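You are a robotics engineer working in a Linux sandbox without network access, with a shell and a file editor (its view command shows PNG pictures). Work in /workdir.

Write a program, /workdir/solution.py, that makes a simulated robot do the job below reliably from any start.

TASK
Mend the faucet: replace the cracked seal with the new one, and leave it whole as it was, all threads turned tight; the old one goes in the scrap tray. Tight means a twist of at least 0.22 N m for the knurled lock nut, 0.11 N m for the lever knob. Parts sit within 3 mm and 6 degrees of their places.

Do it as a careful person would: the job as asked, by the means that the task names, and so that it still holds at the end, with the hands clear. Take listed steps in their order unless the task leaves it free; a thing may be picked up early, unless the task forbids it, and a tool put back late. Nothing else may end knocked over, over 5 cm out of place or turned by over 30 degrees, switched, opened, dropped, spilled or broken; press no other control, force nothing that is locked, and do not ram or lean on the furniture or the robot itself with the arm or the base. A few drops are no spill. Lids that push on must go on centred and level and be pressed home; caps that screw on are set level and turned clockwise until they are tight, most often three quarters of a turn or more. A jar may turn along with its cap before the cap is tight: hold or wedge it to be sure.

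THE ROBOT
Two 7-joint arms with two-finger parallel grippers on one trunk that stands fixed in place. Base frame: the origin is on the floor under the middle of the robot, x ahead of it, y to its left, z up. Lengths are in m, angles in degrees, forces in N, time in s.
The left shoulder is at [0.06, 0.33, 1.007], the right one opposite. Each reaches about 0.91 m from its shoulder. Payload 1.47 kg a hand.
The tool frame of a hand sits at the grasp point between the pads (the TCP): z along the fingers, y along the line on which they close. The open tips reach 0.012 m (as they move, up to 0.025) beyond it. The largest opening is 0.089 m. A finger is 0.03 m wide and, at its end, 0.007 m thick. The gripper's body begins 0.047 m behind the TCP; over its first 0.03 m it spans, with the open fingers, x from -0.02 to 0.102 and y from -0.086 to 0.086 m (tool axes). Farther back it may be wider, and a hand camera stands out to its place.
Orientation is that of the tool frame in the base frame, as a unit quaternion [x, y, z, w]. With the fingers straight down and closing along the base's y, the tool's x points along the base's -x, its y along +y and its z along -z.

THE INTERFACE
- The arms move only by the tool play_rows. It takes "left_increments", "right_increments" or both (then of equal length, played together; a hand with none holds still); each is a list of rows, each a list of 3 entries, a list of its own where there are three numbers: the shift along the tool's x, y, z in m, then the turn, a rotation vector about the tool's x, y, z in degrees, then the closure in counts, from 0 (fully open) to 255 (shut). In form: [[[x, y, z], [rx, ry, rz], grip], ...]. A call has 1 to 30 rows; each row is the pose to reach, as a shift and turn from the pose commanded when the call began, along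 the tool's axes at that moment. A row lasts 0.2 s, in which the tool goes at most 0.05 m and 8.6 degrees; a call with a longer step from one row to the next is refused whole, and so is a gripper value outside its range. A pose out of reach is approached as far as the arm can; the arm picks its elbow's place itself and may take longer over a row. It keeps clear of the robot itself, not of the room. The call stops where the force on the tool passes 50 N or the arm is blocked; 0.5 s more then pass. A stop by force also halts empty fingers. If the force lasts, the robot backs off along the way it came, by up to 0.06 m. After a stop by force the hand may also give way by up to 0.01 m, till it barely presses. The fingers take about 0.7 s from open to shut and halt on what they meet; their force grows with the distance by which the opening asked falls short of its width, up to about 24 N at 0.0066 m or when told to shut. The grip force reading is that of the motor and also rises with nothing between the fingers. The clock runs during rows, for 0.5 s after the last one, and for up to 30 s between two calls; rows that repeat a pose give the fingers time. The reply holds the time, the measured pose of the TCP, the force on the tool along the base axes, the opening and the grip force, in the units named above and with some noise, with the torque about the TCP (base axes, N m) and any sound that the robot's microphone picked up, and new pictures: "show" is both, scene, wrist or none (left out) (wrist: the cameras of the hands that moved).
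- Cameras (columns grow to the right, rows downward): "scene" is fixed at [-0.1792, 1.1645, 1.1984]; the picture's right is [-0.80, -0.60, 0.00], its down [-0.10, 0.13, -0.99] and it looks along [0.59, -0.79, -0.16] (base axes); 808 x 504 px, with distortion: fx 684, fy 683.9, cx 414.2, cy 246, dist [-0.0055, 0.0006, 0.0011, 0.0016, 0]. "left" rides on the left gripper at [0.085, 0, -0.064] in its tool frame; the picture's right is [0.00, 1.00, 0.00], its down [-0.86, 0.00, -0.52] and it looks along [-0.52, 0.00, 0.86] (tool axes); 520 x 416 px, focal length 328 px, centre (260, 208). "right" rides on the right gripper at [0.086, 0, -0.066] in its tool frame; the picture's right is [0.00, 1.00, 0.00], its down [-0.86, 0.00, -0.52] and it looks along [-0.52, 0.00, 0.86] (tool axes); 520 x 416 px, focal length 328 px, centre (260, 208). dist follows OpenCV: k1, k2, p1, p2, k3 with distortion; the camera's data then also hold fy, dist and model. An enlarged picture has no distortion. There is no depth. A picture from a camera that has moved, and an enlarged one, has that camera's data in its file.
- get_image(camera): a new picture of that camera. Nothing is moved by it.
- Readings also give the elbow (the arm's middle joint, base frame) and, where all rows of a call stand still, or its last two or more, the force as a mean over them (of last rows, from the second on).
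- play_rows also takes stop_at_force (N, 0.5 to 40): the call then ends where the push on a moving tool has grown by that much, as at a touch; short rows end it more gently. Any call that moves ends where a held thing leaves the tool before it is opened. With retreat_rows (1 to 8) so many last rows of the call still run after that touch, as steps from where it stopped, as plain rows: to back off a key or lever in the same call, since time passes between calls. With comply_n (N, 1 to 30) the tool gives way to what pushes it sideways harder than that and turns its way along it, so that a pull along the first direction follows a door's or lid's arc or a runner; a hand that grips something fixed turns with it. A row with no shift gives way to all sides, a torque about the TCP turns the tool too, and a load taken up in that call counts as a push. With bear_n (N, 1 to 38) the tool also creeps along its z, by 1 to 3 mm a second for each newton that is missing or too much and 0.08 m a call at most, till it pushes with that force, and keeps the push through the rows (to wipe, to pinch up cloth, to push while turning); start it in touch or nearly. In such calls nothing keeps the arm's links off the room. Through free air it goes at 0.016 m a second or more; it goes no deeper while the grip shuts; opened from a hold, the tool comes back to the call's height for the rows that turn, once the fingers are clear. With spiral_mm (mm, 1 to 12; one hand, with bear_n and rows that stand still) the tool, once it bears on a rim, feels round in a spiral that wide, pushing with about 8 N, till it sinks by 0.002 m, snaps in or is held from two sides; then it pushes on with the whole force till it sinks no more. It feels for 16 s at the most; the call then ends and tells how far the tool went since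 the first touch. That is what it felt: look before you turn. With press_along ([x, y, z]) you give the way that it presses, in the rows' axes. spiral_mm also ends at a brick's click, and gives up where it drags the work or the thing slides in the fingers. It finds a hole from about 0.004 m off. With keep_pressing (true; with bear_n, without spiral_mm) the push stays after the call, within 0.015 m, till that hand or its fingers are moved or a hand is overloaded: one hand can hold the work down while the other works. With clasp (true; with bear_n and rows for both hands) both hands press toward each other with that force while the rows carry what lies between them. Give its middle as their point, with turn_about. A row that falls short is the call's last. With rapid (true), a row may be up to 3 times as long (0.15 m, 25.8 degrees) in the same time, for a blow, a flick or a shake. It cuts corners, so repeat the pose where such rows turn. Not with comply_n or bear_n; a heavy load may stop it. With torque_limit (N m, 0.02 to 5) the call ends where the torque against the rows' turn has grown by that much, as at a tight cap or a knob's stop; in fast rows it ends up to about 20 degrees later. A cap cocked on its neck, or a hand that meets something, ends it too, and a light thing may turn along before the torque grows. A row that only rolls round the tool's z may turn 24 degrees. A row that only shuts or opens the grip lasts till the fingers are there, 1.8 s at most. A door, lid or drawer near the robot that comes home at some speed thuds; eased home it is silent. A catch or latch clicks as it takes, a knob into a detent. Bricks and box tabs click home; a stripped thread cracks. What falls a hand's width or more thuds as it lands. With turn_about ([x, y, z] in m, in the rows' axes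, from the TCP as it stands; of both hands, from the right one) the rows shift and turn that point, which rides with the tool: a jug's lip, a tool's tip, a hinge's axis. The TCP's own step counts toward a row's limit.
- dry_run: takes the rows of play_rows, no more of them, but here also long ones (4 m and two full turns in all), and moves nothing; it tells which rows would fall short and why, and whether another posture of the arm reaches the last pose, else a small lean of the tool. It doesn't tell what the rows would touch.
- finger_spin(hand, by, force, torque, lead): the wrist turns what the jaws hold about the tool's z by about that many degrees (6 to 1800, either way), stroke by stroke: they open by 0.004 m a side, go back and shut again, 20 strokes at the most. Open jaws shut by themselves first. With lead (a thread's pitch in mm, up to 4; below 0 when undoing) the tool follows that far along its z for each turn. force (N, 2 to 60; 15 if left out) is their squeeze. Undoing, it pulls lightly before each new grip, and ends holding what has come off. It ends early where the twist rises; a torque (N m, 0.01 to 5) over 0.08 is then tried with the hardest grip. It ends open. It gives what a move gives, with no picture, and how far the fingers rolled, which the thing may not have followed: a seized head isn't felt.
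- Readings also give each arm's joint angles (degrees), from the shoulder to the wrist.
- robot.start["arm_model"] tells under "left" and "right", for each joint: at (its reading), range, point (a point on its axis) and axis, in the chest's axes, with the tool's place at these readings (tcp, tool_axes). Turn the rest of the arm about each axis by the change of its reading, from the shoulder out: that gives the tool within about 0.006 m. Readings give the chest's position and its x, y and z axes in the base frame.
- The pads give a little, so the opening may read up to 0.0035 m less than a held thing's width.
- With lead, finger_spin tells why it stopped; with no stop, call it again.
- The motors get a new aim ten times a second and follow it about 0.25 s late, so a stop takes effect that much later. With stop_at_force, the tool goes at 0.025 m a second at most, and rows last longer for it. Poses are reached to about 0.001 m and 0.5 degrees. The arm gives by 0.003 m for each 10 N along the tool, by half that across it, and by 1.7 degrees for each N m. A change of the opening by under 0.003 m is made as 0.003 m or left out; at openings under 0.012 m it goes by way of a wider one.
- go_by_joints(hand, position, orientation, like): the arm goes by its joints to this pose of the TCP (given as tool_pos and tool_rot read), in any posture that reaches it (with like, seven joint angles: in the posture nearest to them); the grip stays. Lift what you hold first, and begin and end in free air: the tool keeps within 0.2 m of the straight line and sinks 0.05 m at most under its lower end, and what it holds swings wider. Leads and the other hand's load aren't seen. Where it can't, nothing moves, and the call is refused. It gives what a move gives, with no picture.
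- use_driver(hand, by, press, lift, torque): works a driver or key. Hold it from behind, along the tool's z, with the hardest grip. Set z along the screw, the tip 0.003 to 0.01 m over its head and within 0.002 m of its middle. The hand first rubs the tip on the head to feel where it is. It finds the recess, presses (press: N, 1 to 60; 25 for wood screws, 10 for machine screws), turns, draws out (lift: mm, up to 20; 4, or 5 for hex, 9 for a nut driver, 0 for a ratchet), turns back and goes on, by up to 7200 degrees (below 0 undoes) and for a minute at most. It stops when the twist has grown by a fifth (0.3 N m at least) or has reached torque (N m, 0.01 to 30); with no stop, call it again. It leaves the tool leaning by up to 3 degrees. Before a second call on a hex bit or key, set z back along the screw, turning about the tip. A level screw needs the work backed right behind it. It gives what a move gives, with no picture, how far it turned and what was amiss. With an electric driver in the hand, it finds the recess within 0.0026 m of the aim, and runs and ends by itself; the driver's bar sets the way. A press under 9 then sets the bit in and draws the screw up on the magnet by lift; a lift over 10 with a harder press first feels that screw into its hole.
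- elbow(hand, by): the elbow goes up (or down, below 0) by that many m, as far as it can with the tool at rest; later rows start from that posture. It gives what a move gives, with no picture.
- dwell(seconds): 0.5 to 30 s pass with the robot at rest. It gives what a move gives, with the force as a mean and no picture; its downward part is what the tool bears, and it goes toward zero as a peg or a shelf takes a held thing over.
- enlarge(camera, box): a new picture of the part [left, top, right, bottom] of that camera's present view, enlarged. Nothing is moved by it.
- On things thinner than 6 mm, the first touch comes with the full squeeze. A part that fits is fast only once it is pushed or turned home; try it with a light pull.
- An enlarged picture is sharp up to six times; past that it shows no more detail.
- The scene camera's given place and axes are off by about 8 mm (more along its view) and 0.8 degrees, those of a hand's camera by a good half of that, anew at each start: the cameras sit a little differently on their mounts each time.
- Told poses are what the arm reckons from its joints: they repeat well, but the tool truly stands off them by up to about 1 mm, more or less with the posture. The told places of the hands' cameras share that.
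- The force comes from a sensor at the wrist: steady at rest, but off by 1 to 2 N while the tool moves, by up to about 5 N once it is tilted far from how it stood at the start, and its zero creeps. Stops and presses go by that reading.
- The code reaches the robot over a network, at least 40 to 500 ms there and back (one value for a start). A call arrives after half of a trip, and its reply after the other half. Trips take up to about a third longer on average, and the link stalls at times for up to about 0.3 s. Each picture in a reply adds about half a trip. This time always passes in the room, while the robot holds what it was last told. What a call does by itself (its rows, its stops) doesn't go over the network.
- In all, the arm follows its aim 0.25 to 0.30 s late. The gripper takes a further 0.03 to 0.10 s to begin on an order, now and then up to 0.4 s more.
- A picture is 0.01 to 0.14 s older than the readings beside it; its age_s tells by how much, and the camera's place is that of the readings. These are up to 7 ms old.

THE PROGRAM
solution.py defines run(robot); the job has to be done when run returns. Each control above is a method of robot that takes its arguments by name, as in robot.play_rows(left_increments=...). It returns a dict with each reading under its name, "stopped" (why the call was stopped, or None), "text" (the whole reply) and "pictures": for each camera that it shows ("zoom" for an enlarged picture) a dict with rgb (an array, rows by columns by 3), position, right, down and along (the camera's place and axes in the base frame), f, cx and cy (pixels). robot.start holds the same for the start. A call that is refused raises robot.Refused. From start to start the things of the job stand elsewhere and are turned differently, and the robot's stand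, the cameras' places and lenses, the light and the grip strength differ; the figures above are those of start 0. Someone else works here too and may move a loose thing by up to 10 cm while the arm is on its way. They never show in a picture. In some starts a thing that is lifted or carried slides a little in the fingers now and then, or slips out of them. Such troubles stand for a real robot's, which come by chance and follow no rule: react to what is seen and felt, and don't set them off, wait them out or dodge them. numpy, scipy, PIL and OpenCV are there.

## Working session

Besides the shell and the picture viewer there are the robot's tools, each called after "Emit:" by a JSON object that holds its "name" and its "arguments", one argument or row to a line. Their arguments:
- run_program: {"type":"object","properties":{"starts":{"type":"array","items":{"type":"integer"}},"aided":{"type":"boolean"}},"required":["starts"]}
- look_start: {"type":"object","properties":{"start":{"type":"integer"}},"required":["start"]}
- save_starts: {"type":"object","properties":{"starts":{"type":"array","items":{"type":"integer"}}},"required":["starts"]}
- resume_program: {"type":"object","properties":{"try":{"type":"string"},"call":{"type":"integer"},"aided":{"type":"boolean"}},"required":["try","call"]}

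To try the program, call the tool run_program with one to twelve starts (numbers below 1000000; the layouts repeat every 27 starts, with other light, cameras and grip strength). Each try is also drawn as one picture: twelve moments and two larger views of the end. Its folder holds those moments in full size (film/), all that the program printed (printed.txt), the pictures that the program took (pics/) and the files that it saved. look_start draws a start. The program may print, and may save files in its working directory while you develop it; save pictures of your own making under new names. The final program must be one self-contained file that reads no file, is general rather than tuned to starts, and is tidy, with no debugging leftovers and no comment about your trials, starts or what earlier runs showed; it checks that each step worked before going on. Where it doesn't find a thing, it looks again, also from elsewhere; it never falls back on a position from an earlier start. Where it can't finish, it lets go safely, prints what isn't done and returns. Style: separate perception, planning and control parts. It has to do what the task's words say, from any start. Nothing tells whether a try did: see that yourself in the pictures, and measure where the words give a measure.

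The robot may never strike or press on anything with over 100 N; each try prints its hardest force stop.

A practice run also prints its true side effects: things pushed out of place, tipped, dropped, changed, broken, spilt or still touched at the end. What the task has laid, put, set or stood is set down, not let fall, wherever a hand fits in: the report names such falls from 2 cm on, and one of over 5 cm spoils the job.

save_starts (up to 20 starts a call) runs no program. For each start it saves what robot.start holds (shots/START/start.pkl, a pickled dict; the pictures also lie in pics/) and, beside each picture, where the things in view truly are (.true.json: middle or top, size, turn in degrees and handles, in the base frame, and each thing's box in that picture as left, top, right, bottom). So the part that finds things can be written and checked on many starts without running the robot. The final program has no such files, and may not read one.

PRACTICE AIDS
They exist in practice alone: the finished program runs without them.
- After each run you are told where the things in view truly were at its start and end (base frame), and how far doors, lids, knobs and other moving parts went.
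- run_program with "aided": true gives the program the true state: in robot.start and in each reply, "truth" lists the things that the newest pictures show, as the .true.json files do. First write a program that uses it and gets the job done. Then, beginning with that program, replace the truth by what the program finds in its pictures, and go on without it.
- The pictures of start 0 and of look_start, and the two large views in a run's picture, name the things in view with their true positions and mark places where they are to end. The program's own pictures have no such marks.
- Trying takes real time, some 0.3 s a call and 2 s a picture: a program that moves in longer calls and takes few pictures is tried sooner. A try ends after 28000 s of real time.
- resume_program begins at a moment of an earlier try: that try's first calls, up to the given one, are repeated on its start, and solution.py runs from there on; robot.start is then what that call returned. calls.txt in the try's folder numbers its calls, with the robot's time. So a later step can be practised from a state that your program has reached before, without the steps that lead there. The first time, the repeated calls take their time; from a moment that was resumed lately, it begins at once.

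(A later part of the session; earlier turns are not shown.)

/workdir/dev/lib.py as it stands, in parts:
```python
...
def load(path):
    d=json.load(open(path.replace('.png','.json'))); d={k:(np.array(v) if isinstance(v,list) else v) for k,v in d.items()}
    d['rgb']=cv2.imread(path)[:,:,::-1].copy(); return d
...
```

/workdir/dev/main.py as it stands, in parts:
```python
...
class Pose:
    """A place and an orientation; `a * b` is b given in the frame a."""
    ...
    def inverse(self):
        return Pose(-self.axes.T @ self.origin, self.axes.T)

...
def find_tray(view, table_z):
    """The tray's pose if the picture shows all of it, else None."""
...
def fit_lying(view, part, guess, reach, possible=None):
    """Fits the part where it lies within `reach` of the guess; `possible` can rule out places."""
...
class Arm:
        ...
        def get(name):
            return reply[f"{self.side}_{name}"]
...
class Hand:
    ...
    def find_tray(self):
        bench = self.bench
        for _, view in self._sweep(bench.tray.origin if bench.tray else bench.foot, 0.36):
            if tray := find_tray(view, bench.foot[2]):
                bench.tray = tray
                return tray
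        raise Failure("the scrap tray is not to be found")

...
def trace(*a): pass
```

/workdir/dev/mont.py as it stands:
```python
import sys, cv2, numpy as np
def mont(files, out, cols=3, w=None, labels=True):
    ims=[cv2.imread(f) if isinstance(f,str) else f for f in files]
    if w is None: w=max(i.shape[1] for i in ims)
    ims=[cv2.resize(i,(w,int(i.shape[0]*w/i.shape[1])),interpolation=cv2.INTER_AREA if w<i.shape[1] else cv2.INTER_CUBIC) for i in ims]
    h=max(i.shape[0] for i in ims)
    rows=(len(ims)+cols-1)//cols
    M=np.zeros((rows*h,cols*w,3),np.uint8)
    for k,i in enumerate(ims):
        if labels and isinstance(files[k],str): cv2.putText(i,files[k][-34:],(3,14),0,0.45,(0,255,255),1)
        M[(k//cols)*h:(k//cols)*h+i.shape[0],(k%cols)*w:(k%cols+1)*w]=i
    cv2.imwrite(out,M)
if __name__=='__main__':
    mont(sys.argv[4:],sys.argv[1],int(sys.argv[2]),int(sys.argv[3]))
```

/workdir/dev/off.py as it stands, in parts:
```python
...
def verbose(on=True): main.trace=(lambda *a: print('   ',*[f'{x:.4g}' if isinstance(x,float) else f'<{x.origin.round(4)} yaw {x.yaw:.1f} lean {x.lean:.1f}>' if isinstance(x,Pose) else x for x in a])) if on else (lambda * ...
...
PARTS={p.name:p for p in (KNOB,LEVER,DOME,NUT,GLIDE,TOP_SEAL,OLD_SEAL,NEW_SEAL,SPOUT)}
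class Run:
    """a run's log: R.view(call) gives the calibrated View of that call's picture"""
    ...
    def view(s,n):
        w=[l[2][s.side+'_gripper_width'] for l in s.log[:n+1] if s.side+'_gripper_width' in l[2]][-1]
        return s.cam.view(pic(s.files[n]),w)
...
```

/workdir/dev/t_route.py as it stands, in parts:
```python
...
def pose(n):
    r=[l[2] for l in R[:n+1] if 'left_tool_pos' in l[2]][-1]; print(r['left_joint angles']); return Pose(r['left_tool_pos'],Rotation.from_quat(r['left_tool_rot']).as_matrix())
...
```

```bash
cd /workdir/dev; cat > t_mv.py <<'E'
import pickle,glob,os,numpy as np
for d in sorted(glob.glob('/workdir/runs/0[45]*_start*')):
    if not os.path.exists(d+'/log.pkl'): continue
    try: S=pickle.load(open(d+'/log.pkl','rb'))
    except Exception as e: continue
    log=S['log']
    if len(log)<300: continue
    last={}; ev=[]; held=None
    for n,l in enumerate(log):
        r=l[2]
        if not r.get('pictures'): continue
        for t in r.get('truth') or []:
            c=t.get('centre',t.get('top'))
            if c is None: continue
            nm=t['name']+('^' if 'top' in t and 'centre' not in t else ''); c=np.array(c)
            if nm in last and c[2]<.77 and last[nm][2]<.77 and np.linalg.norm(c-last[nm])>.012: ev.append((n,nm,last[nm][:2].round(3).tolist(),(c-last[nm])[:2].round(3).tolist()))
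            last[nm]=c
    if ev: print(d.split('/')[-1],ev)
E
python3 t_mv.py | cut -c1-400
```

```text
040_start0 [(133, 'leg socket', [0.51, -0.165], [0.102, 0.0]), (139, 'leg socket', [0.612, -0.165], [-0.102, 0.0]), (139, 'leg socket', [0.51, -0.165], [0.102, 0.0]), (182, 'leg socket', [0.612, -0.165], [-0.102, 0.0]), (182, 'leg socket', [0.51, -0.165], [0.102, 0.0]), (182, 'leg socket', [0.612, -0.165], [-0.102, -0.082]), (182, 'leg socket', [0.51, -0.247], [0.102, 0.0]), (188, 'leg socket', [0
040_start1 [(133, 'leg socket', [0.51, -0.347], [0.0, 0.082]), (133, 'leg socket', [0.51, -0.265], [0.102, 0.0]), (133, 'leg socket', [0.612, -0.265], [-0.102, -0.082]), (138, 'leg socket', [0.51, -0.347], [0.0, 0.082]), (138, 'leg socket', [0.51, -0.265], [0.102, 0.0]), (138, 'leg socket', [0.612, -0.265], [-0.102, -0.082]), (158, 'leg socket', [0.51, -0.347], [0.0, 0.082]), (158, 'leg socket', [
040_start10 [(164, 'leg socket', [0.51, -0.397], [0.0, 0.082]), (164, 'leg socket', [0.51, -0.315], [0.102, 0.0]), (164, 'leg socket', [0.612, -0.315], [-0.102, -0.082]), (164, 'leg socket', [0.51, -0.397], [0.102, 0.0]), (170, 'leg socket', [0.612, -0.397], [-0.102, 0.082]), (170, 'leg socket', [0.51, -0.315], [0.102, 0.0]), (170, 'leg socket', [0.612, -0.315], [-0.102, -0.082]), (170, 'leg socke
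040_start11 [(33, 'leg socket', [0.612, -0.215], [-0.102, 0.0]), (145, 'leg socket', [0.51, -0.215], [0.102, 0.0]), (151, 'leg socket', [0.612, -0.215], [-0.102, 0.0]), (151, 'leg socket', [0.51, -0.215], [0.102, 0.0]), (341, 'leg socket', [0.612, -0.215], [-0.102, 0.0]), (341, 'leg socket', [0.51, -0.215], [0.102, 0.0]), (341, 'leg socket', [0.612, -0.215], [-0.102, -0.082]), (347, 'leg socket', 
040_start12 [(3, 'leg socket', [0.51, -0.397], [0.102, 0.0]), (7, 'leg socket', [0.612, -0.397], [-0.102, 0.0]), (7, 'leg socket', [0.51, -0.397], [0.102, 0.0]), (10, 'leg socket', [0.612, -0.397], [-0.102, 0.0]), (10, 'leg socket', [0.51, -0.397], [0.102, 0.0]), (13, 'leg socket', [0.612, -0.397], [-0.102, 0.0]), (13, 'leg socket', [0.51, -0.397], [0.102, 0.0]), (16, 'leg socket', [0.612, -0.397]
040_start13 [(151, 'leg socket', [0.831, -0.18], [0.072, 0.072]), (151, 'leg socket', [0.903, -0.108], [-0.014, -0.13]), (151, 'leg socket', [0.889, -0.238], [0.072, 0.072]), (157, 'leg socket', [0.961, -0.166], [-0.13, -0.014]), (157, 'leg socket', [0.831, -0.18], [0.072, 0.072]), (157, 'leg socket', [0.903, -0.108], [-0.014, -0.13]), (157, 'leg socket', [0.889, -0.238], [0.072, 0.072]), (349, 'l
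040_start2 [(127, 'leg socket', [0.831, -0.251], [0.072, 0.072]), (134, 'leg socket', [0.903, -0.179], [-0.072, -0.072]), (134, 'leg socket', [0.831, -0.251], [0.072, 0.072]), (370, 'leg socket', [0.903, -0.179], [-0.072, -0.072]), (370, 'leg socket', [0.831, -0.251], [0.13, 0.014]), (397, 'leg socket', [0.961, -0.237], [-0.058, 0.058]), (397, 'leg socket', [0.903, -0.179], [-0.072, -0.072]), (397
040_start4 [(143, 'leg socket', [0.51, -0.215], [0.102, 0.0]), (150, 'leg socket', [0.612, -0.215], [-0.102, 0.0]), (150, 'leg socket', [0.51, -0.215], [0.102, 0.0]), (384, 'leg socket', [0.612, -0.215], [-0.102, 0.0]), (384, 'leg socket', [0.51, -0.215], [0.102, 0.0]), (384, 'leg socket', [0.612, -0.215], [-0.102, -0.082]), (390, 'leg socket', [0.51, -0.297], [0.102, 0.082]), (409, 'leg socket', 
040_start5 [(3, 'leg socket', [0.51, -0.315], [0.0, -0.082]), (3, 'leg socket', [0.51, -0.397], [0.102, 0.0]), (7, 'leg socket', [0.612, -0.397], [-0.102, 0.0]), (7, 'leg socket', [0.51, -0.397], [0.102, 0.0]), (10, 'leg socket', [0.612, -0.397], [-0.102, 0.0]), (10, 'leg socket', [0.51, -0.397], [0.102, 0.0]), (12, 'leg socket', [0.612, -0.397], [-0.102, 0.0]), (12, 'leg socket', [0.51, -0.397], 
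040_start7 [(3, 'leg socket', [0.51, -0.447], [0.0, 0.082]), (3, 'leg socket', [0.51, -0.365], [0.102, -0.082]), (6, 'leg socket', [0.612, -0.447], [-0.102, 0.0]), (6, 'leg socket', [0.51, -0.447], [0.0, 0.082]), (6, 'leg socket', [0.51, -0.365], [0.102, -0.082]), (10, 'leg socket', [0.612, -0.447], [-0.102, 0.0]), (10, 'leg socket', [0.51, -0.447], [0.0, 0.082]), (10, 'leg socket', [0.51, -0.365]
040_start8 [(34, 'leg socket', [0.51, -0.347], [0.0, 0.082]), (38, 'leg socket', [0.51, -0.265], [0.0, -0.082]), (151, 'leg socket', [0.51, -0.347], [0.0, 0.082]), (151, 'leg socket', [0.51, -0.265], [0.102, 0.0]), (151, 'leg socket', [0.612, -0.265], [-0.102, -0.082]), (158, 'leg socket', [0.51, -0.347], [0.0, 0.082]), (158, 'leg socket', [0.51, -0.265], [0.102, 0.0]), (158, 'leg socket', [0.612,
040_start9 [(0, 'leg socket', [0.51, -0.165], [0.0, -0.082]), (0, 'leg socket', [0.51, -0.247], [0.102, 0.082]), (36, 'leg socket', [0.612, -0.165], [-0.102, 0.0]), (125, 'leg socket', [0.51, -0.165], [0.102, 0.0]), (132, 'leg socket', [0.612, -0.165], [-0.102, 0.0]), (132, 'leg socket', [0.51, -0.165], [0.102, 0.0]), (154, 'leg socket', [0.612, -0.165], [-0.102, 0.0]), (154, 'leg socket', [0.51, 
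042_start10 [(123, 'leg socket', [0.51, -0.397], [0.0, 0.082]), (130, 'leg socket', [0.51, -0.315], [0.0, -0.082]), (130, 'leg socket', [0.51, -0.397], [0.0, 0.082]), (130, 'leg socket', [0.51, -0.315], [0.102, 0.0]), (149, 'leg socket', [0.612, -0.315], [-0.102, 0.0]), (149, 'leg socket', [0.51, -0.315], [0.102, 0.0]), (149, 'leg socket', [0.612, -0.315], [-0.102, -0.082]), (149, 'leg socket', [0
042_start11 [(35, 'leg socket', [0.612, -0.215], [-0.102, 0.0]), (130, 'leg socket', [0.51, -0.215], [0.102, 0.0]), (136, 'leg socket', [0.612, -0.215], [-0.102, 0.0]), (136, 'leg socket', [0.51, -0.215], [0.102, 0.0]), (374, 'leg socket', [0.612, -0.215], [-0.102, 0.0]), (374, 'leg socket', [0.51, -0.215], [0.102, 0.0]), (374, 'leg socket', [0.612, -0.215], [-0.102, -0.082]), (374, 'leg socket', 
042_start13 [(144, 'leg socket', [0.831, -0.18], [0.072, 0.072]), (144, 'leg socket', [0.903, -0.108], [-0.014, -0.13]), (144, 'leg socket', [0.889, -0.238], [0.072, 0.072]), (149, 'leg socket', [0.961, -0.166], [-0.13, -0.014]), (149, 'leg socket', [0.831, -0.18], [0.072, 0.072]), (149, 'leg socket', [0.903, -0.108], [-0.014, -0.13]), (149, 'leg socket', [0.889, -0.238], [0.072, 0.072]), (325, 'l
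042_start27 [(34, 'leg socket', [0.612, -0.165], [-0.102, 0.0]), (127, 'leg socket', [0.51, -0.165], [0.102, 0.0]), (132, 'leg socket', [0.612, -0.165], [-0.102, 0.0]), (132, 'leg socket', [0.51, -0.165], [0.102, 0.0]), (169, 'leg socket', [0.612, -0.165], [-0.102, 0.0]), (169, 'leg socket', [0.51, -0.165], [0.102, 0.0]), (169, 'leg socket', [0.612, -0.165], [-0.102, -0.082]), (169, 'leg socket', 
042_start28 [(32, 'leg socket', [0.51, -0.347], [0.0, 0.082]), (32, 'leg socket', [0.51, -0.265], [0.102, 0.0]), (36, 'leg socket', [0.612, -0.265], [-0.102, -0.082]), (125, 'leg socket', [0.51, -0.347], [0.0, 0.082]), (125, 'leg socket', [0.51, -0.265], [0.102, 0.0]), (125, 'leg socket', [0.612, -0.265], [-0.102, -0.082]), (130, 'leg socket', [0.51, -0.347], [0.0, 0.082]), (130, 'leg socket', [0.
042_start29 [(124, 'leg socket', [0.831, -0.251], [0.072, 0.072]), (131, 'leg socket', [0.903, -0.179], [-0.072, -0.072]), (131, 'leg socket', [0.831, -0.251], [0.072, 0.072]), (296, 'leg socket', [0.903, -0.179], [-0.072, -0.072]), (296, 'leg socket', [0.831, -0.251], [0.072, 0.072]), (302, 'leg socket', [0.903, -0.179], [-0.072, -0.072]), (302, 'leg socket', [0.831, -0.251], [0.072, 0.072]), (34
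042_start30 [(134, 'leg socket', [0.831, -0.322], [0.072, 0.072]), (140, 'leg socket', [0.903, -0.25], [-0.072, -0.072]), (140, 'leg socket', [0.831, -0.322], [0.072, 0.072]), (359, 'leg socket', [0.903, -0.25], [-0.072, -0.072]), (359, 'leg socket', [0.831, -0.322], [0.13, 0.014]), (388, 'leg socket', [0.961, -0.308], [-0.058, 0.058]), (388, 'leg socket', [0.903, -0.25], [-0.072, -0.072]), (388, 
042_start31 [(34, 'leg socket', [0.612, -0.215], [-0.102, 0.0]), (119, 'leg socket', [0.51, -0.215], [0.102, 0.0]), (127, 'leg socket', [0.612, -0.215], [-0.102, 0.0]), (127, 'leg socket', [0.51, -0.215], [0.102, 0.0]), (294, 'leg socket', [0.612, -0.215], [-0.102, 0.0]), (294, 'leg socket', [0.51, -0.215], [0.102, 0.0]), (294, 'leg socket', [0.612, -0.215], [-0.102, -0.082]), (299, 'leg socket', 
042_start32 [(125, 'leg socket', [0.51, -0.397], [0.0, 0.082]), (125, 'leg socket', [0.51, -0.315], [0.102, 0.0]), (125, 'leg socket', [0.612, -0.315], [-0.102, -0.082]), (131, 'leg socket', [0.51, -0.397], [0.0, 0.082]), (131, 'leg socket', [0.51, -0.315], [0.102, 0.0]), (131, 'leg socket', [0.612, -0.315], [-0.102, -0.082]), (147, 'leg socket', [0.51, -0.397], [0.102, 0.082]), (147, 'leg socket'
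042_start33 [(38, 'leg socket', [0.51, -0.347], [0.0, 0.082]), (38, 'leg socket', [0.51, -0.265], [0.102, 0.0]), (38, 'leg socket', [0.612, -0.265], [-0.102, -0.082]), (125, 'leg socket', [0.51, -0.347], [0.0, 0.082]), (125, 'leg socket', [0.51, -0.265], [0.102, 0.0]), (125, 'leg socket', [0.612, -0.265], [-0.102, -0.082]), (132, 'leg socket', [0.51, -0.347], [0.0, 0.082]), (132, 'leg socket', [0.
042_start39 [(126, 'leg socket', [0.51, -0.397], [0.0, 0.082]), (126, 'leg socket', [0.51, -0.315], [0.102, 0.0]), (131, 'leg socket', [0.612, -0.315], [-0.102, -0.082]), (131, 'leg socket', [0.51, -0.397], [0.0, 0.082]), (131, 'leg socket', [0.51, -0.315], [0.102, 0.0]), (146, 'leg socket', [0.612, -0.315], [-0.102, -0.082]), (352, 'leg socket', [0.51, -0.397], [0.0, 0.082]), (352, 'leg socket', 
042_start8 [(36, 'leg socket', [0.51, -0.347], [0.0, 0.082]), (40, 'leg socket', [0.51, -0.265], [0.0, -0.082]), (130, 'leg socket', [0.51, -0.347], [0.0, 0.082]), (130, 'leg socket', [0.51, -0.265], [0.102, 0.0]), (130, 'leg socket', [0.612, -0.265], [-0.102, -0.082]), (138, 'leg socket', [0.51, -0.347], [0.0, 0.082]), (138, 'leg socket', [0.51, -0.265], [0.102, 0.0]), (138, 'leg socket', [0.612,
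045_start27 [(11, 'leg socket', [0.51, -0.165], [0.102, 0.0]), (11, 'leg socket', [0.612, -0.165], [-0.102, -0.082]), (11, 'leg socket', [0.51, -0.247], [0.102, 0.0]), (17, 'leg socket', [0.612, -0.247], [-0.102, 0.082]), (17, 'leg socket', [0.51, -0.165], [0.102, 0.0]), (17, 'leg socket', [0.612, -0.165], [-0.102, -0.082]), (17, 'leg socket', [0.51, -0.247], [0.102, 0.0]), (48, 'leg socket', [0.6
046_start27 [(9, 'leg socket', [0.51, -0.165], [0.102, 0.0]), (16, 'leg socket', [0.612, -0.165], [-0.102, 0.0]), (16, 'leg socket', [0.51, -0.165], [0.102, 0.0]), (21, 'leg socket', [0.612, -0.165], [-0.102, 0.0]), (21, 'leg socket', [0.51, -0.165], [0.102, 0.0]), (26, 'leg socket', [0.612, -0.165], [-0.102, 0.0]), (26, 'leg socket', [0.51, -0.165], [0.102, 0.0]), (37, 'leg socket', [0.612, -0.16
047_start27 [(64, 'leg socket', [0.51, -0.165], [0.102, 0.0]), (64, 'leg socket', [0.612, -0.165], [-0.102, -0.082]), (64, 'leg socket', [0.51, -0.247], [0.102, 0.0]), (64, 'toe kick clip', [0.722, -0.169], [0.0, -0.077]), (70, 'leg socket', [0.612, -0.247], [-0.102, 0.082]), (70, 'leg socket', [0.51, -0.165], [0.102, 0.0]), (70, 'leg socket', [0.612, -0.165], [-0.102, -0.082]), (70, 'leg socket',
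048_start10 [(124, 'leg socket', [0.51, -0.397], [0.0, 0.082]), (130, 'leg socket', [0.51, -0.315], [0.0, -0.082]), (130, 'leg socket', [0.51, -0.397], [0.0, 0.082]), (130, 'leg socket', [0.51, -0.315], [0.102, 0.0]), (148, 'leg socket', [0.612, -0.315], [-0.102, 0.0]), (148, 'leg socket', [0.51, -0.315], [0.102, 0.0]), (148, 'leg socket', [0.612, -0.315], [-0.102, -0.082]), (148, 'leg socket', [0
048_start11 [(36, 'leg socket', [0.612, -0.215], [-0.102, 0.0]), (132, 'leg socket', [0.51, -0.215], [0.102, 0.0]), (138, 'leg socket', [0.612, -0.215], [-0.102, 0.0]), (138, 'leg socket', [0.51, -0.215], [0.102, 0.0]), (319, 'leg socket', [0.612, -0.215], [-0.102, 0.0]), (319, 'leg socket', [0.51, -0.215], [0.102, 0.0]), (319, 'leg socket', [0.612, -0.215], [-0.102, -0.082]), (326, 'leg socket', 
048_start34 [(3, 'leg socket', [0.51, -0.447], [0.0, 0.082]), (3, 'leg socket', [0.51, -0.365], [0.102, -0.082]), (6, 'leg socket', [0.612, -0.447], [-0.102, 0.0]), (6, 'leg socket', [0.51, -0.447], [0.0, 0.082]), (6, 'leg socket', [0.51, -0.365], [0.102, -0.082]), (9, 'leg socket', [0.612, -0.447], [-0.102, 0.0]), (9, 'leg socket', [0.51, -0.447], [0.0, 0.082]), (9, 'leg socket', [0.51, -0.365], 
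048_start35 [(3, 'leg socket', [0.51, -0.265], [0.0, -0.082]), (35, 'leg socket', [0.51, -0.347], [0.0, 0.082]), (35, 'leg socket', [0.51, -0.265], [0.0, -0.082]), (35, 'leg socket', [0.51, -0.347], [0.102, 0.082]), (38, 'leg socket', [0.612, -0.265], [-0.102, -0.082]), (133, 'leg socket', [0.51, -0.347], [0.0, 0.082]), (133, 'leg socket', [0.51, -0.265], [0.102, 0.0]), (133, 'leg socket', [0.612,
048_start36 [(36, 'leg socket', [0.51, -0.165], [0.102, 0.0]), (36, 'leg socket', [0.612, -0.165], [-0.102, 0.0]), (128, 'leg socket', [0.51, -0.165], [0.102, 0.0]), (135, 'leg socket', [0.612, -0.165], [-0.102, 0.0]), (135, 'leg socket', [0.51, -0.165], [0.102, 0.0]), (153, 'leg socket', [0.612, -0.165], [-0.102, 0.0]), (153, 'toe kick clip', [0.722, -0.169], [0.0, -0.077]), (159, 'leg socket', [
048_start37 [(3, 'leg socket', [0.51, -0.397], [0.102, 0.0]), (6, 'leg socket', [0.612, -0.397], [-0.102, 0.0]), (6, 'leg socket', [0.51, -0.397], [0.102, 0.0]), (9, 'leg socket', [0.612, -0.397], [-0.102, 0.0]), (9, 'leg socket', [0.51, -0.397], [0.102, 0.0]), (12, 'leg socket', [0.612, -0.397], [-0.102, 0.0]), (12, 'leg socket', [0.51, -0.397], [0.102, 0.0]), (15, 'leg socket', [0.612, -0.397], 
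048_start38 [(0, 'leg socket', [0.51, -0.215], [0.102, 0.0]), (0, 'leg socket', [0.612, -0.215], [-0.102, -0.082]), (125, 'leg socket', [0.51, -0.297], [0.0, 0.082]), (125, 'leg socket', [0.51, -0.215], [0.102, 0.0]), (131, 'leg socket', [0.612, -0.215], [-0.102, 0.0]), (131, 'leg socket', [0.51, -0.215], [0.102, 0.0]), (293, 'leg socket', [0.612, -0.215], [-0.102, 0.0]), (293, 'leg socket', [0.51
048_start39 [(121, 'leg socket', [0.51, -0.397], [0.0, 0.082]), (121, 'leg socket', [0.51, -0.315], [0.102, 0.0]), (126, 'leg socket', [0.612, -0.315], [-0.102, -0.082]), (126, 'leg socket', [0.51, -0.397], [0.0, 0.082]), (126, 'leg socket', [0.51, -0.315], [0.102, 0.0]), (143, 'leg socket', [0.612, -0.315], [-0.102, -0.082]), (286, 'leg socket', [0.51, -0.397], [0.0, 0.082]), (286, 'leg socket', 
048_start40 [(149, 'leg socket', [0.831, -0.18], [0.072, 0.072]), (149, 'leg socket', [0.903, -0.108], [-0.014, -0.13]), (149, 'leg socket', [0.889, -0.238], [0.072, 0.072]), (155, 'leg socket', [0.961, -0.166], [-0.13, -0.014]), (155, 'leg socket', [0.831, -0.18], [0.072, 0.072]), (155, 'leg socket', [0.903, -0.108], [-0.014, -0.13]), (155, 'leg socket', [0.889, -0.238], [0.072, 0.072]), (350, 'l
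048_start54 [(121, 'leg socket', [0.51, -0.165], [0.102, 0.0]), (127, 'leg socket', [0.612, -0.165], [-0.102, 0.0]), (127, 'leg socket', [0.51, -0.165], [0.102, 0.0]), (167, 'leg socket', [0.612, -0.165], [-0.102, 0.0]), (167, 'leg socket', [0.51, -0.165], [0.102, 0.0]), (167, 'leg socket', [0.612, -0.165], [-0.102, -0.082]), (167, 'leg socket', [0.51, -0.247], [0.102, 0.0]), (173, 'leg socket', [
048_start55 [(3, 'leg socket', [0.51, -0.265], [0.0, -0.082]), (36, 'leg socket', [0.51, -0.347], [0.0, 0.082]), (36, 'leg socket', [0.51, -0.265], [0.102, 0.0]), (40, 'leg socket', [0.612, -0.265], [-0.102, -0.082]), (132, 'leg socket', [0.51, -0.347], [0.0, 0.082]), (132, 'leg socket', [0.51, -0.265], [0.102, 0.0]), (132, 'leg socket', [0.612, -0.265], [-0.102, -0.082]), (138, 'leg socket', [0.5
< truncated 75 characters >eg socket', [0.903, -0.179], [-0.072, -0.072]), (135, 'leg socket', [0.831, -0.251], [0.072, 0.072]), (292, 'leg socket', [0.903, -0.179], [-0.072, -0.072]), (292, 'leg socket', [0.831, -0.251], [0.072, 0.072]), (297, 'leg socket', [0.903, -0.179], [-0.072, -0.072]), (297, 'leg socket', [0.831, -0.251], [0.072, 0.072]), (35
049_start37 [(3, 'leg socket', [0.51, -0.397], [0.102, 0.0]), (6, 'leg socket', [0.612, -0.397], [-0.102, 0.0]), (6, 'leg socket', [0.51, -0.397], [0.102, 0.0]), (9, 'leg socket', [0.612, -0.397], [-0.102, 0.0]), (9, 'leg socket', [0.51, -0.397], [0.102, 0.0]), (12, 'leg socket', [0.612, -0.397], [-0.102, 0.0]), (12, 'leg socket', [0.51, -0.397], [0.102, 0.0]), (15, 'leg socket', [0.612, -0.397], 
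049_start55 [(3, 'leg socket', [0.51, -0.265], [0.0, -0.082]), (32, 'leg socket', [0.51, -0.347], [0.0, 0.082]), (32, 'leg socket', [0.51, -0.265], [0.102, 0.0]), (35, 'leg socket', [0.612, -0.265], [-0.102, -0.082]), (126, 'leg socket', [0.51, -0.347], [0.0, 0.082]), (126, 'leg socket', [0.51, -0.265], [0.102, 0.0]), (126, 'leg socket', [0.612, -0.265], [-0.102, -0.082]), (131, 'leg socket', [0.5
049_start57 [(125, 'leg socket', [0.831, -0.322], [0.072, 0.072]), (132, 'leg socket', [0.903, -0.25], [-0.072, -0.072]), (132, 'leg socket', [0.831, -0.322], [0.072, 0.072]), (358, 'leg socket', [0.903, -0.25], [-0.072, -0.072]), (358, 'leg socket', [0.831, -0.322], [0.13, 0.014]), (381, 'leg socket', [0.961, -0.308], [-0.058, 0.058]), (381, 'leg socket', [0.903, -0.25], [-0.072, -0.072]), (381, 
049_start58 [(131, 'leg socket', [0.51, -0.215], [0.102, 0.0]), (137, 'leg socket', [0.612, -0.215], [-0.102, 0.0]), (137, 'leg socket', [0.51, -0.215], [0.102, 0.0]), (366, 'leg socket', [0.612, -0.215], [-0.102, 0.0]), (366, 'leg socket', [0.51, -0.215], [0.102, 0.0]), (366, 'leg socket', [0.612, -0.215], [-0.102, -0.082]), (393, 'leg socket', [0.51, -0.297], [0.0, 0.082]), (393, 'leg socket', [
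049_start59 [(3, 'leg socket', [0.51, -0.397], [0.102, 0.0]), (5, 'leg socket', [0.612, -0.397], [-0.102, 0.0]), (5, 'leg socket', [0.51, -0.397], [0.102, 0.0]), (9, 'leg socket', [0.612, -0.397], [-0.102, 0.0]), (9, 'leg socket', [0.51, -0.397], [0.102, 0.0]), (12, 'leg socket', [0.612, -0.397], [-0.102, 0.0]), (12, 'leg socket', [0.51, -0.397], [0.102, 0.0]), (15, 'leg socket', [0.612, -0.397], 
049_start60 [(35, 'leg socket', [0.51, -0.347], [0.0, 0.082]), (35, 'leg socket', [0.51, -0.265], [0.0, -0.082]), (35, 'leg socket', [0.51, -0.347], [0.102, 0.082]), (39, 'leg socket', [0.612, -0.265], [-0.102, -0.082]), (127, 'leg socket', [0.51, -0.347], [0.0, 0.082]), (127, 'leg socket', [0.51, -0.265], [0.102, 0.0]), (127, 'leg socket', [0.612, -0.265], [-0.102, -0.082]), (134, 'leg socket', [
049_start61 [(3, 'leg socket', [0.51, -0.447], [0.0, 0.082]), (3, 'leg socket', [0.51, -0.365], [0.102, -0.082]), (6, 'leg socket', [0.612, -0.447], [-0.102, 0.0]), (6, 'leg socket', [0.51, -0.447], [0.0, 0.082]), (6, 'leg socket', [0.51, -0.365], [0.102, -0.082]), (9, 'leg socket', [0.612, -0.447], [-0.102, 0.0]), (9, 'leg socket', [0.51, -0.447], [0.0, 0.082]), (9, 'leg socket', [0.51, -0.365], 
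049_start62 [(35, 'leg socket', [0.51, -0.347], [0.0, 0.082]), (35, 'leg socket', [0.51, -0.265], [0.102, 0.0]), (35, 'leg socket', [0.612, -0.265], [-0.102, -0.082]), (130, 'leg socket', [0.51, -0.347], [0.0, 0.082]), (130, 'leg socket', [0.51, -0.265], [0.102, 0.0]), (130, 'leg socket', [0.612, -0.265], [-0.102, -0.082]), (136, 'leg socket', [0.51, -0.347], [0.0, 0.082]), (136, 'leg socket', [0.
049_start63 [(128, 'leg socket', [0.51, -0.165], [0.102, 0.0]), (136, 'leg socket', [0.612, -0.165], [-0.102, 0.0]), (136, 'leg socket', [0.51, -0.165], [0.102, 0.0]), (150, 'leg socket', [0.612, -0.165], [-0.102, 0.0]), (150, 'leg socket', [0.51, -0.165], [0.102, -0.082]), (156, 'leg socket', [0.612, -0.247], [0.0, 0.082]), (156, 'leg socket', [0.612, -0.165], [-0.102, 0.0]), (156, 'leg socket', 
049_start64 [(147, 'leg socket', [0.51, -0.397], [0.0, 0.082]), (147, 'leg socket', [0.51, -0.315], [0.102, 0.0]), (147, 'leg socket', [0.612, -0.315], [-0.102, -0.082]), (147, 'leg socket', [0.51, -0.397], [0.102, 0.0]), (154, 'leg socket', [0.612, -0.397], [-0.102, 0.082]), (154, 'leg socket', [0.51, -0.315], [0.102, 0.0]), (154, 'leg socket', [0.612, -0.315], [-0.102, -0.082]), (154, 'leg socke
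049_start65 [(129, 'leg socket', [0.51, -0.215], [0.102, 0.0]), (135, 'leg socket', [0.612, -0.215], [-0.102, 0.0]), (135, 'leg socket', [0.51, -0.215], [0.102, 0.0]), (297, 'leg socket', [0.612, -0.215], [-0.102, 0.0]), (297, 'leg socket', [0.51, -0.215], [0.102, 0.0]), (297, 'leg socket', [0.612, -0.215], [-0.102, -0.082]), (303, 'leg socket', [0.51, -0.297], [0.0, 0.082]), (303, 'leg socket', [
049_start66 [(127, 'leg socket', [0.51, -0.397], [0.0, 0.082]), (127, 'leg socket', [0.51, -0.315], [0.102, 0.0]), (133, 'leg socket', [0.612, -0.315], [-0.102, -0.082]), (133, 'leg socket', [0.51, -0.397], [0.0, 0.082]), (133, 'leg socket', [0.51, -0.315], [0.102, 0.0]), (160, 'leg socket', [0.612, -0.315], [-0.102, -0.082]), (362, 'leg socket', [0.51, -0.397], [0.0, 0.082]), (362, 'leg socket', 
050_start67 [(150, 'leg socket', [0.831, -0.18], [0.072, 0.072]), (150, 'leg socket', [0.903, -0.108], [-0.014, -0.13]), (150, 'leg socket', [0.889, -0.238], [0.072, 0.072]), (158, 'leg socket', [0.961, -0.166], [-0.13, -0.014]), (158, 'leg socket', [0.831, -0.18], [0.072, 0.072]), (158, 'leg socket', [0.903, -0.108], [-0.014, -0.13]), (158, 'leg socket', [0.889, -0.238], [0.072, 0.072]), (346, 'l
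050_start81 [(130, 'leg socket', [0.51, -0.165], [0.102, 0.0]), (136, 'leg socket', [0.612, -0.165], [-0.102, 0.0]), (136, 'leg socket', [0.51, -0.165], [0.102, 0.0]), (179, 'leg socket', [0.612, -0.165], [-0.102, 0.0]), (179, 'leg socket', [0.51, -0.165], [0.102, 0.0]), (179, 'leg socket', [0.612, -0.165], [-0.102, -0.082]), (179, 'leg socket', [0.51, -0.247], [0.102, 0.0]), (185, 'leg socket', [
050_start82 [(35, 'leg socket', [0.51, -0.347], [0.0, 0.082]), (39, 'leg socket', [0.51, -0.265], [0.0, -0.082]), (134, 'leg socket', [0.51, -0.347], [0.0, 0.082]), (134, 'leg socket', [0.51, -0.265], [0.102, 0.0]), (134, 'leg socket', [0.612, -0.265], [-0.102, -0.082]), (139, 'leg socket', [0.51, -0.347], [0.0, 0.082]), (139, 'leg socket', [0.51, -0.265], [0.102, 0.0]), (139, 'leg socket', [0.612
050_start83 [(121, 'leg socket', [0.831, -0.251], [0.072, 0.072]), (127, 'leg socket', [0.903, -0.179], [-0.072, -0.072]), (127, 'leg socket', [0.831, -0.251], [0.072, 0.072]), (338, 'leg socket', [0.903, -0.179], [-0.072, -0.072]), (338, 'leg socket', [0.831, -0.251], [0.13, 0.014]), (338, 'leg socket', [0.961, -0.237], [-0.072, -0.072]), (364, 'leg socket', [0.889, -0.309], [0.014, 0.13]), (364,
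050_start84 [(125, 'leg socket', [0.831, -0.322], [0.072, 0.072]), (131, 'leg socket', [0.903, -0.25], [-0.072, -0.072]), (131, 'leg socket', [0.831, -0.322], [0.072, 0.072]), (344, 'leg socket', [0.903, -0.25], [-0.072, -0.072]), (344, 'leg socket', [0.831, -0.322], [0.13, 0.014]), (367, 'leg socket', [0.961, -0.308], [-0.058, 0.058]), (367, 'leg socket', [0.903, -0.25], [-0.072, -0.072]), (367, 
050_start85 [(122, 'leg socket', [0.51, -0.215], [0.102, 0.0]), (128, 'leg socket', [0.612, -0.215], [-0.102, 0.0]), (128, 'leg socket', [0.51, -0.215], [0.102, 0.0]), (344, 'leg socket', [0.612, -0.215], [-0.102, 0.0]), (344, 'leg socket', [0.51, -0.215], [0.102, 0.0]), (371, 'leg socket', [0.612, -0.215], [-0.102, 0.0]), (371, 'leg socket', [0.51, -0.215], [0.102, 0.0]), (371, 'leg socket', [0.6
050_start86 [(121, 'leg socket', [0.51, -0.397], [0.0, 0.082]), (121, 'leg socket', [0.51, -0.315], [0.102, 0.0]), (121, 'leg socket', [0.612, -0.315], [-0.102, -0.082]), (128, 'leg socket', [0.51, -0.397], [0.0, 0.082]), (128, 'leg socket', [0.51, -0.315], [0.102, 0.0]), (128, 'leg socket', [0.612, -0.315], [-0.102, -0.082]), (142, 'leg socket', [0.51, -0.397], [0.102, 0.082]), (142, 'leg socket'
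050_start87 [(33, 'leg socket', [0.51, -0.347], [0.0, 0.082]), (33, 'leg socket', [0.51, -0.265], [0.102, 0.0]), (33, 'leg socket', [0.612, -0.265], [-0.102, -0.082]), (124, 'leg socket', [0.51, -0.347], [0.0, 0.082]), (124, 'leg socket', [0.51, -0.265], [0.102, 0.0]), (124, 'leg socket', [0.612, -0.265], [-0.102, -0.082]), (130, 'leg socket', [0.51, -0.347], [0.0, 0.082]), (130, 'leg socket', [0.
050_start88 [(3, 'leg socket', [0.51, -0.447], [0.0, 0.082]), (3, 'leg socket', [0.51, -0.365], [0.102, -0.082]), (7, 'leg socket', [0.612, -0.447], [-0.102, 0.0]), (7, 'leg socket', [0.51, -0.447], [0.0, 0.082]), (7, 'leg socket', [0.51, -0.365], [0.102, -0.082]), (10, 'leg socket', [0.612, -0.447], [-0.102, 0.0]), (10, 'leg socket', [0.51, -0.447], [0.0, 0.082]), (10, 'leg socket', [0.51, -0.365
050_start89 [(3, 'leg socket', [0.51, -0.265], [0.0, -0.082]), (36, 'leg socket', [0.51, -0.347], [0.0, 0.082]), (36, 'leg socket', [0.51, -0.265], [0.102, 0.0]), (36, 'leg socket', [0.612, -0.265], [-0.102, -0.082]), (126, 'leg socket', [0.51, -0.347], [0.0, 0.082]), (126, 'leg socket', [0.51, -0.265], [0.102, 0.0]), (126, 'leg socket', [0.612, -0.265], [-0.102, -0.082]), (132, 'leg socket', [0.5
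050_start90 [(134, 'leg socket', [0.612, -0.165], [-0.102, 0.0]), (134, 'leg socket', [0.51, -0.165], [0.102, 0.0]), (142, 'leg socket', [0.612, -0.165], [-0.102, 0.0]), (142, 'leg socket', [0.51, -0.165], [0.102, 0.0]), (159, 'leg socket', [0.612, -0.165], [-0.102, 0.0]), (159, 'toe kick clip', [0.722, -0.169], [0.0, -0.077]), (165, 'leg socket', [0.51, -0.165], [0.102, 0.0]), (165, 'toe kick cli
050_start91 [(158, 'leg socket', [0.51, -0.397], [0.0, 0.082]), (158, 'leg socket', [0.51, -0.315], [0.102, 0.0]), (158, 'leg socket', [0.612, -0.315], [-0.102, -0.082]), (158, 'leg socket', [0.51, -0.397], [0.102, 0.0]), (164, 'leg socket', [0.612, -0.397], [-0.102, 0.082]), (164, 'leg socket', [0.51, -0.315], [0.102, 0.0]), (164, 'leg socket', [0.612, -0.315], [-0.102, -0.082]), (164, 'leg socke
051_start108 [(34, 'leg socket', [0.51, -0.165], [0.102, 0.0]), (34, 'leg socket', [0.612, -0.165], [-0.102, 0.0]), (130, 'leg socket', [0.51, -0.165], [0.102, 0.0]), (137, 'leg socket', [0.612, -0.165], [-0.102, 0.0]), (137, 'leg socket', [0.51, -0.165], [0.102, 0.0]), (177, 'leg socket', [0.612, -0.165], [-0.102, 0.0]), (177, 'leg socket', [0.51, -0.165], [0.102, 0.0]), (177, 'leg socket', [0.61
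051_start109 [(35, 'leg socket', [0.51, -0.347], [0.0, 0.082]), (35, 'leg socket', [0.51, -0.265], [0.102, 0.0]), (38, 'leg socket', [0.612, -0.265], [-0.102, -0.082]), (132, 'leg socket', [0.51, -0.347], [0.0, 0.082]), (132, 'leg socket', [0.51, -0.265], [0.102, 0.0]), (132, 'leg socket', [0.612, -0.265], [-0.102, -0.082]), (138, 'leg socket', [0.51, -0.347], [0.0, 0.082]), (138, 'leg socket', [0
051_start110 [(123, 'leg socket', [0.831, -0.251], [0.072, 0.072]), (129, 'leg socket', [0.903, -0.179], [-0.072, -0.072]), (129, 'leg socket', [0.831, -0.251], [0.072, 0.072]), (343, 'leg socket', [0.903, -0.179], [-0.072, -0.072]), (343, 'leg socket', [0.831, -0.251], [0.13, 0.014]), (373, 'leg socket', [0.961, -0.237], [-0.058, 0.058]), (373, 'leg socket', [0.903, -0.179], [-0.072, -0.072]), (3
051_start111 [(128, 'leg socket', [0.831, -0.322], [0.072, 0.072]), (134, 'leg socket', [0.903, -0.25], [-0.072, -0.072]), (134, 'leg socket', [0.831, -0.322], [0.072, 0.072]), (341, 'leg socket', [0.903, -0.25], [-0.072, -0.072]), (341, 'leg socket', [0.831, -0.322], [0.13, 0.014]), (367, 'leg socket', [0.961, -0.308], [-0.058, 0.058]), (367, 'leg socket', [0.903, -0.25], [-0.072, -0.072]), (367,
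051_start112 [(34, 'leg socket', [0.51, -0.215], [0.102, 0.0]), (124, 'leg socket', [0.612, -0.215], [-0.102, 0.0]), (124, 'leg socket', [0.51, -0.215], [0.102, 0.0]), (129, 'leg socket', [0.612, -0.215], [-0.102, 0.0]), (129, 'leg socket', [0.51, -0.215], [0.102, 0.0]), (335, 'faucet lever', [0.709, 0.465], [0.039, 0.045]), (339, 'leg socket', [0.612, -0.215], [-0.102, 0.0]), (339, 'leg socket', 
051_start113 [(3, 'leg socket', [0.51, -0.397], [0.102, 0.0]), (6, 'leg socket', [0.612, -0.397], [-0.102, 0.0]), (6, 'leg socket', [0.51, -0.397], [0.102, 0.0]), (9, 'leg socket', [0.612, -0.397], [-0.102, 0.0]), (9, 'leg socket', [0.51, -0.397], [0.102, 0.0]), (11, 'leg socket', [0.612, -0.397], [-0.102, 0.0]), (11, 'leg socket', [0.51, -0.397], [0.102, 0.0]), (15, 'leg socket', [0.612, -0.397],
051_start114 [(34, 'leg socket', [0.51, -0.347], [0.0, 0.082]), (34, 'leg socket', [0.51, -0.265], [0.102, 0.0]), (34, 'leg socket', [0.612, -0.265], [-0.102, -0.082]), (123, 'leg socket', [0.51, -0.347], [0.0, 0.082]), (123, 'leg socket', [0.51, -0.265], [0.102, 0.0]), (123, 'leg socket', [0.612, -0.265], [-0.102, -0.082]), (131, 'leg socket', [0.51, -0.347], [0.0, 0.082]), (131, 'leg socket', [0
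051_start115 [(3, 'leg socket', [0.51, -0.447], [0.0, 0.082]), (3, 'leg socket', [0.51, -0.365], [0.102, -0.082]), (6, 'leg socket', [0.612, -0.447], [-0.102, 0.0]), (6, 'leg socket', [0.51, -0.447], [0.0, 0.082]), (6, 'leg socket', [0.51, -0.365], [0.102, -0.082]), (9, 'leg socket', [0.612, -0.447], [-0.102, 0.0]), (9, 'leg socket', [0.51, -0.447], [0.0, 0.082]), (9, 'leg socket', [0.51, -0.365],
051_start116 [(35, 'leg socket', [0.51, -0.347], [0.0, 0.082]), (35, 'leg socket', [0.51, -0.265], [0.102, 0.0]), (39, 'leg socket', [0.612, -0.265], [-0.102, -0.082]), (133, 'leg socket', [0.51, -0.347], [0.0, 0.082]), (133, 'leg socket', [0.51, -0.265], [0.102, 0.0]), (133, 'leg socket', [0.612, -0.265], [-0.102, -0.082]), (139, 'leg socket', [0.51, -0.347], [0.0, 0.082]), (139, 'leg socket', [0
051_start92 [(34, 'leg socket', [0.51, -0.215], [0.102, 0.0]), (116, 'leg socket', [0.612, -0.215], [-0.102, 0.0]), (116, 'leg socket', [0.51, -0.215], [0.102, 0.0]), (121, 'leg socket', [0.612, -0.215], [-0.102, 0.0]), (121, 'leg socket', [0.51, -0.215], [0.102, 0.0]), (283, 'leg socket', [0.612, -0.215], [-0.102, 0.0]), (283, 'leg socket', [0.51, -0.215], [0.102, 0.0]), (283, 'leg socket', [0.61
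051_start93 [(128, 'leg socket', [0.51, -0.397], [0.0, 0.082]), (128, 'leg socket', [0.51, -0.315], [0.102, 0.0]), (133, 'leg socket', [0.612, -0.315], [-0.102, -0.082]), (133, 'leg socket', [0.51, -0.397], [0.0, 0.082]), (133, 'leg socket', [0.51, -0.315], [0.102, 0.0]), (151, 'leg socket', [0.612, -0.315], [-0.102, -0.082]), (291, 'leg socket', [0.51, -0.397], [0.0, 0.082]), (291, 'leg socket', 
051_start94 [(154, 'leg socket', [0.831, -0.18], [0.072, 0.072]), (154, 'leg socket', [0.903, -0.108], [-0.014, -0.13]), (154, 'leg socket', [0.889, -0.238], [0.072, 0.072]), (160, 'leg socket', [0.961, -0.166], [-0.13, -0.014]), (160, 'leg socket', [0.831, -0.18], [0.072, 0.072]), (160, 'leg socket', [0.903, -0.108], [-0.014, -0.13]), (160, 'leg socket', [0.889, -0.238], [0.072, 0.072]), (353, 'l
```

```bash
cd /workdir/dev
sed -i "s/            if c is None: continue/            if c is None or not any(w in t['name'] for w in ('seal','spout','glide','dome','lever','nut','scrap')): continue/" t_mv.py; python3 t_mv.py | cut -c1-200 | head -30
```

```text
040_start1 [(678, 'lever knob', [0.518, 0.151], [-0.023, -0.068])]
040_start7 [(593, 'knurled lock nut', [0.678, 0.308], [-0.024, 0.051])]
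045_start27 [(341, 'lever knob', [0.532, 0.251], [0.017, -0.018])]
046_start27 [(370, 'dome cover', [0.55, -0.01], [0.168, 0.492])]
048_start36 [(615, 'dome cover', [0.678, 0.508], [0.063, -0.024])]
048_start37 [(505, 'lever knob', [0.518, 0.151], [-0.359, -0.218])]
048_start39 [(723, 'lever knob', [0.518, 0.102], [-0.018, -0.055])]
048_start54 [(489, 'glide ring', [0.518, 0.492], [-0.011, 0.077])]
049_start37 [(643, 'faucet lever', [0.551, -0.084], [0.007, 0.023]), (694, 'lever knob', [0.518, 0.15], [0.05, 0.019])]
049_start57 [(698, 'lever knob', [0.54, -0.012], [-0.092, -0.001])]
049_start63 [(612, 'knurled lock nut', [0.502, 0.33], [0.059, 0.07])]
050_start89 [(388, 'new seal', [0.71, -0.048], [-0.009, -0.013]), (393, 'new seal', [0.701, -0.061], [-0.03, -0.041])]
050_start90 [(731, 'dome cover', [0.673, 0.502], [-0.003, 0.051]), (766, 'dome cover', [0.67, 0.553], [0.068, -0.045]), (804, 'dome cover', [0.738, 0.508], [0.071, -0.014])]
050_start91 [(415, 'new seal', [0.485, 0.031], [-0.016, -0.05])]
051_start108 [(691, 'faucet lever', [0.709, 0.518], [0.056, -0.027])]
051_start111 [(499, 'glide ring', [0.539, 0.371], [0.035, 0.075])]
051_start112 [(335, 'faucet lever', [0.709, 0.465], [0.039, 0.045])]
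051_start92 [(326, 'faucet lever', [0.709, 0.465], [-0.071, 0.034])]
051_start94 [(624, 'knurled lock nut', [0.698, 0.48], [0.082, -0.025])]
```

```bash
cd /workdir/dev; cat > t_unc.py <<'E'
from off import *
verbose(False)
for d in sorted(glob.glob('/workdir/runs/051_*')):
    R=Run(d.split('/')[-1]); txt=open(R.dir+'/trace.txt').read().split('\n'); out=[]
    true=R.cam.mount; m=R.cam.told_mount.inverse()*true
    for l in txt:
        q=re.match(r'\[(\d+) \d+s\] lying (new seal|cracked seal) <\[(.*?)\] yaw (\S+) .*> (\S+) ',l)
        if q:
            R.cam.mount=R.cam.told_mount; v=R.view(int(q[1])); p=np.array(q[3].split(),float)
            f=fit_lying(v,PARTS[q[2]],Pose(p),.018); out.append(f'{q[2][:3]} {float(q[5]):.2f}->{f.score:.2f} {((f.pose.origin-p)*1000).round(1)[:2]}')
        q=re.match(r'\[(\d+) \d+s\] tray .*<\[(.*?)\] yaw (\S+) .*> (\S+)',l)
        if q and int(q[1])>100:
            R.cam.mount=R.cam.told_mount; v=R.view(int(q[1])); t=find_tray(v,R.foot[2]); p=np.array(q[2].split(),float)
            out.append(f'tray {t and ((t.origin-p)*1000).round(1)[:2]}')
    print(d[-8:],(m.origin*1000).round(1),out)
E
python3 t_unc.py
```

```text
start108 [-0.1 -2.5  5.7] ['tray [-1.2  6. ]', 'cra 0.66->0.57 [-4.4 -0.2]', 'new 0.70->0.45 [1.1 1.1]']
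start109 [ 0.5  0.9 -0.7] ['tray [ 1.4 -0.5]', 'cra 0.65->0.66 [1.5 0.3]', 'new 0.72->0.74 [ 1.3 -0.4]']
start110 [-1.1 -1.7  0.6] ['tray [-1.5 -1.4]']
start111 [-5.2 -2.8  5.3] ['tray [-7.7 -1.4]', 'cra 0.65->0.53 [-5.6 -4.5]', 'new 0.73->0.48 [-4.5 -3.5]', 'new 0.75->0.49 [-5.7  1.2]', 'new 0.71->0.45 [-3.  -4.5]']
start112 [-0.1 -4.3 -3.6] ['tray [-4.9 -0. ]', 'cra 0.67->0.65 [-3.5 -1.9]', 'new 0.70->0.70 [-3.4  3.6]', 'new 0.74->0.74 [-3.5  3.5]', 'new 0.74->0.74 [-5.3  0. ]']
start113 [ 0.4 -3.3 -0.3] ['tray [-5.5  3.2]', 'cra 0.65->0.64 [-5.1 -0. ]', 'new 0.68->0.53 [-6.5  1.5]']
start114 [ 0.6  3.4 -0.1] ['tray [ 3.2 -0.2]', 'cra 0.65->0.65 [3.2 1.3]', 'new 0.76->0.77 [-1.  -3.6]']
start115 [-2.4 -3.9 -0.5] ['tray [-4.8  4.6]', 'cra 0.66->0.65 [-5.2  2.7]', 'new 0.70->0.52 [-7.5  1.7]']
start116 [-1.4 -0.1 -1.5] ['tray [-3.3 -0.6]', 'cra 0.67->0.67 [ 1.3 -2.6]', 'new 0.69->0.73 [-1.4 -2.1]', 'new 0.72->0.76 [ 2.1 -1.3]', 'new 0.72->0.76 [-0.2 -2.4]']
_start92 [ 7.1 -0.9 11.7] ['tray [-3.7  5.6]', 'cra 0.65->0.42 [-3.3  5.2]', 'new 0.68->0.39 [-6.3  1.7]']
_start93 [-2.9 -1.2 -0.9] ['tray [-1.2 -2.5]', 'cra 0.65->0.66 [-2.7  0.5]', 'new 0.72->0.72 [-1.9 -2.2]', 'new 0.70->0.69 [ 1.8 -2.2]', 'new 0.72->0.72 [-1.2 -2.7]']
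_start94 [-3.5 -2.4 -4.8] ['tray [-6.1 -4. ]', 'cra 0.66->0.65 [-5.  -2.5]', 'new 0.69->0.64 [-2.1 -5.5]', 'new 0.74->0.70 [-5.1 -3.1]', 'new 0.72->0.66 [-4.9 -3. ]']
```

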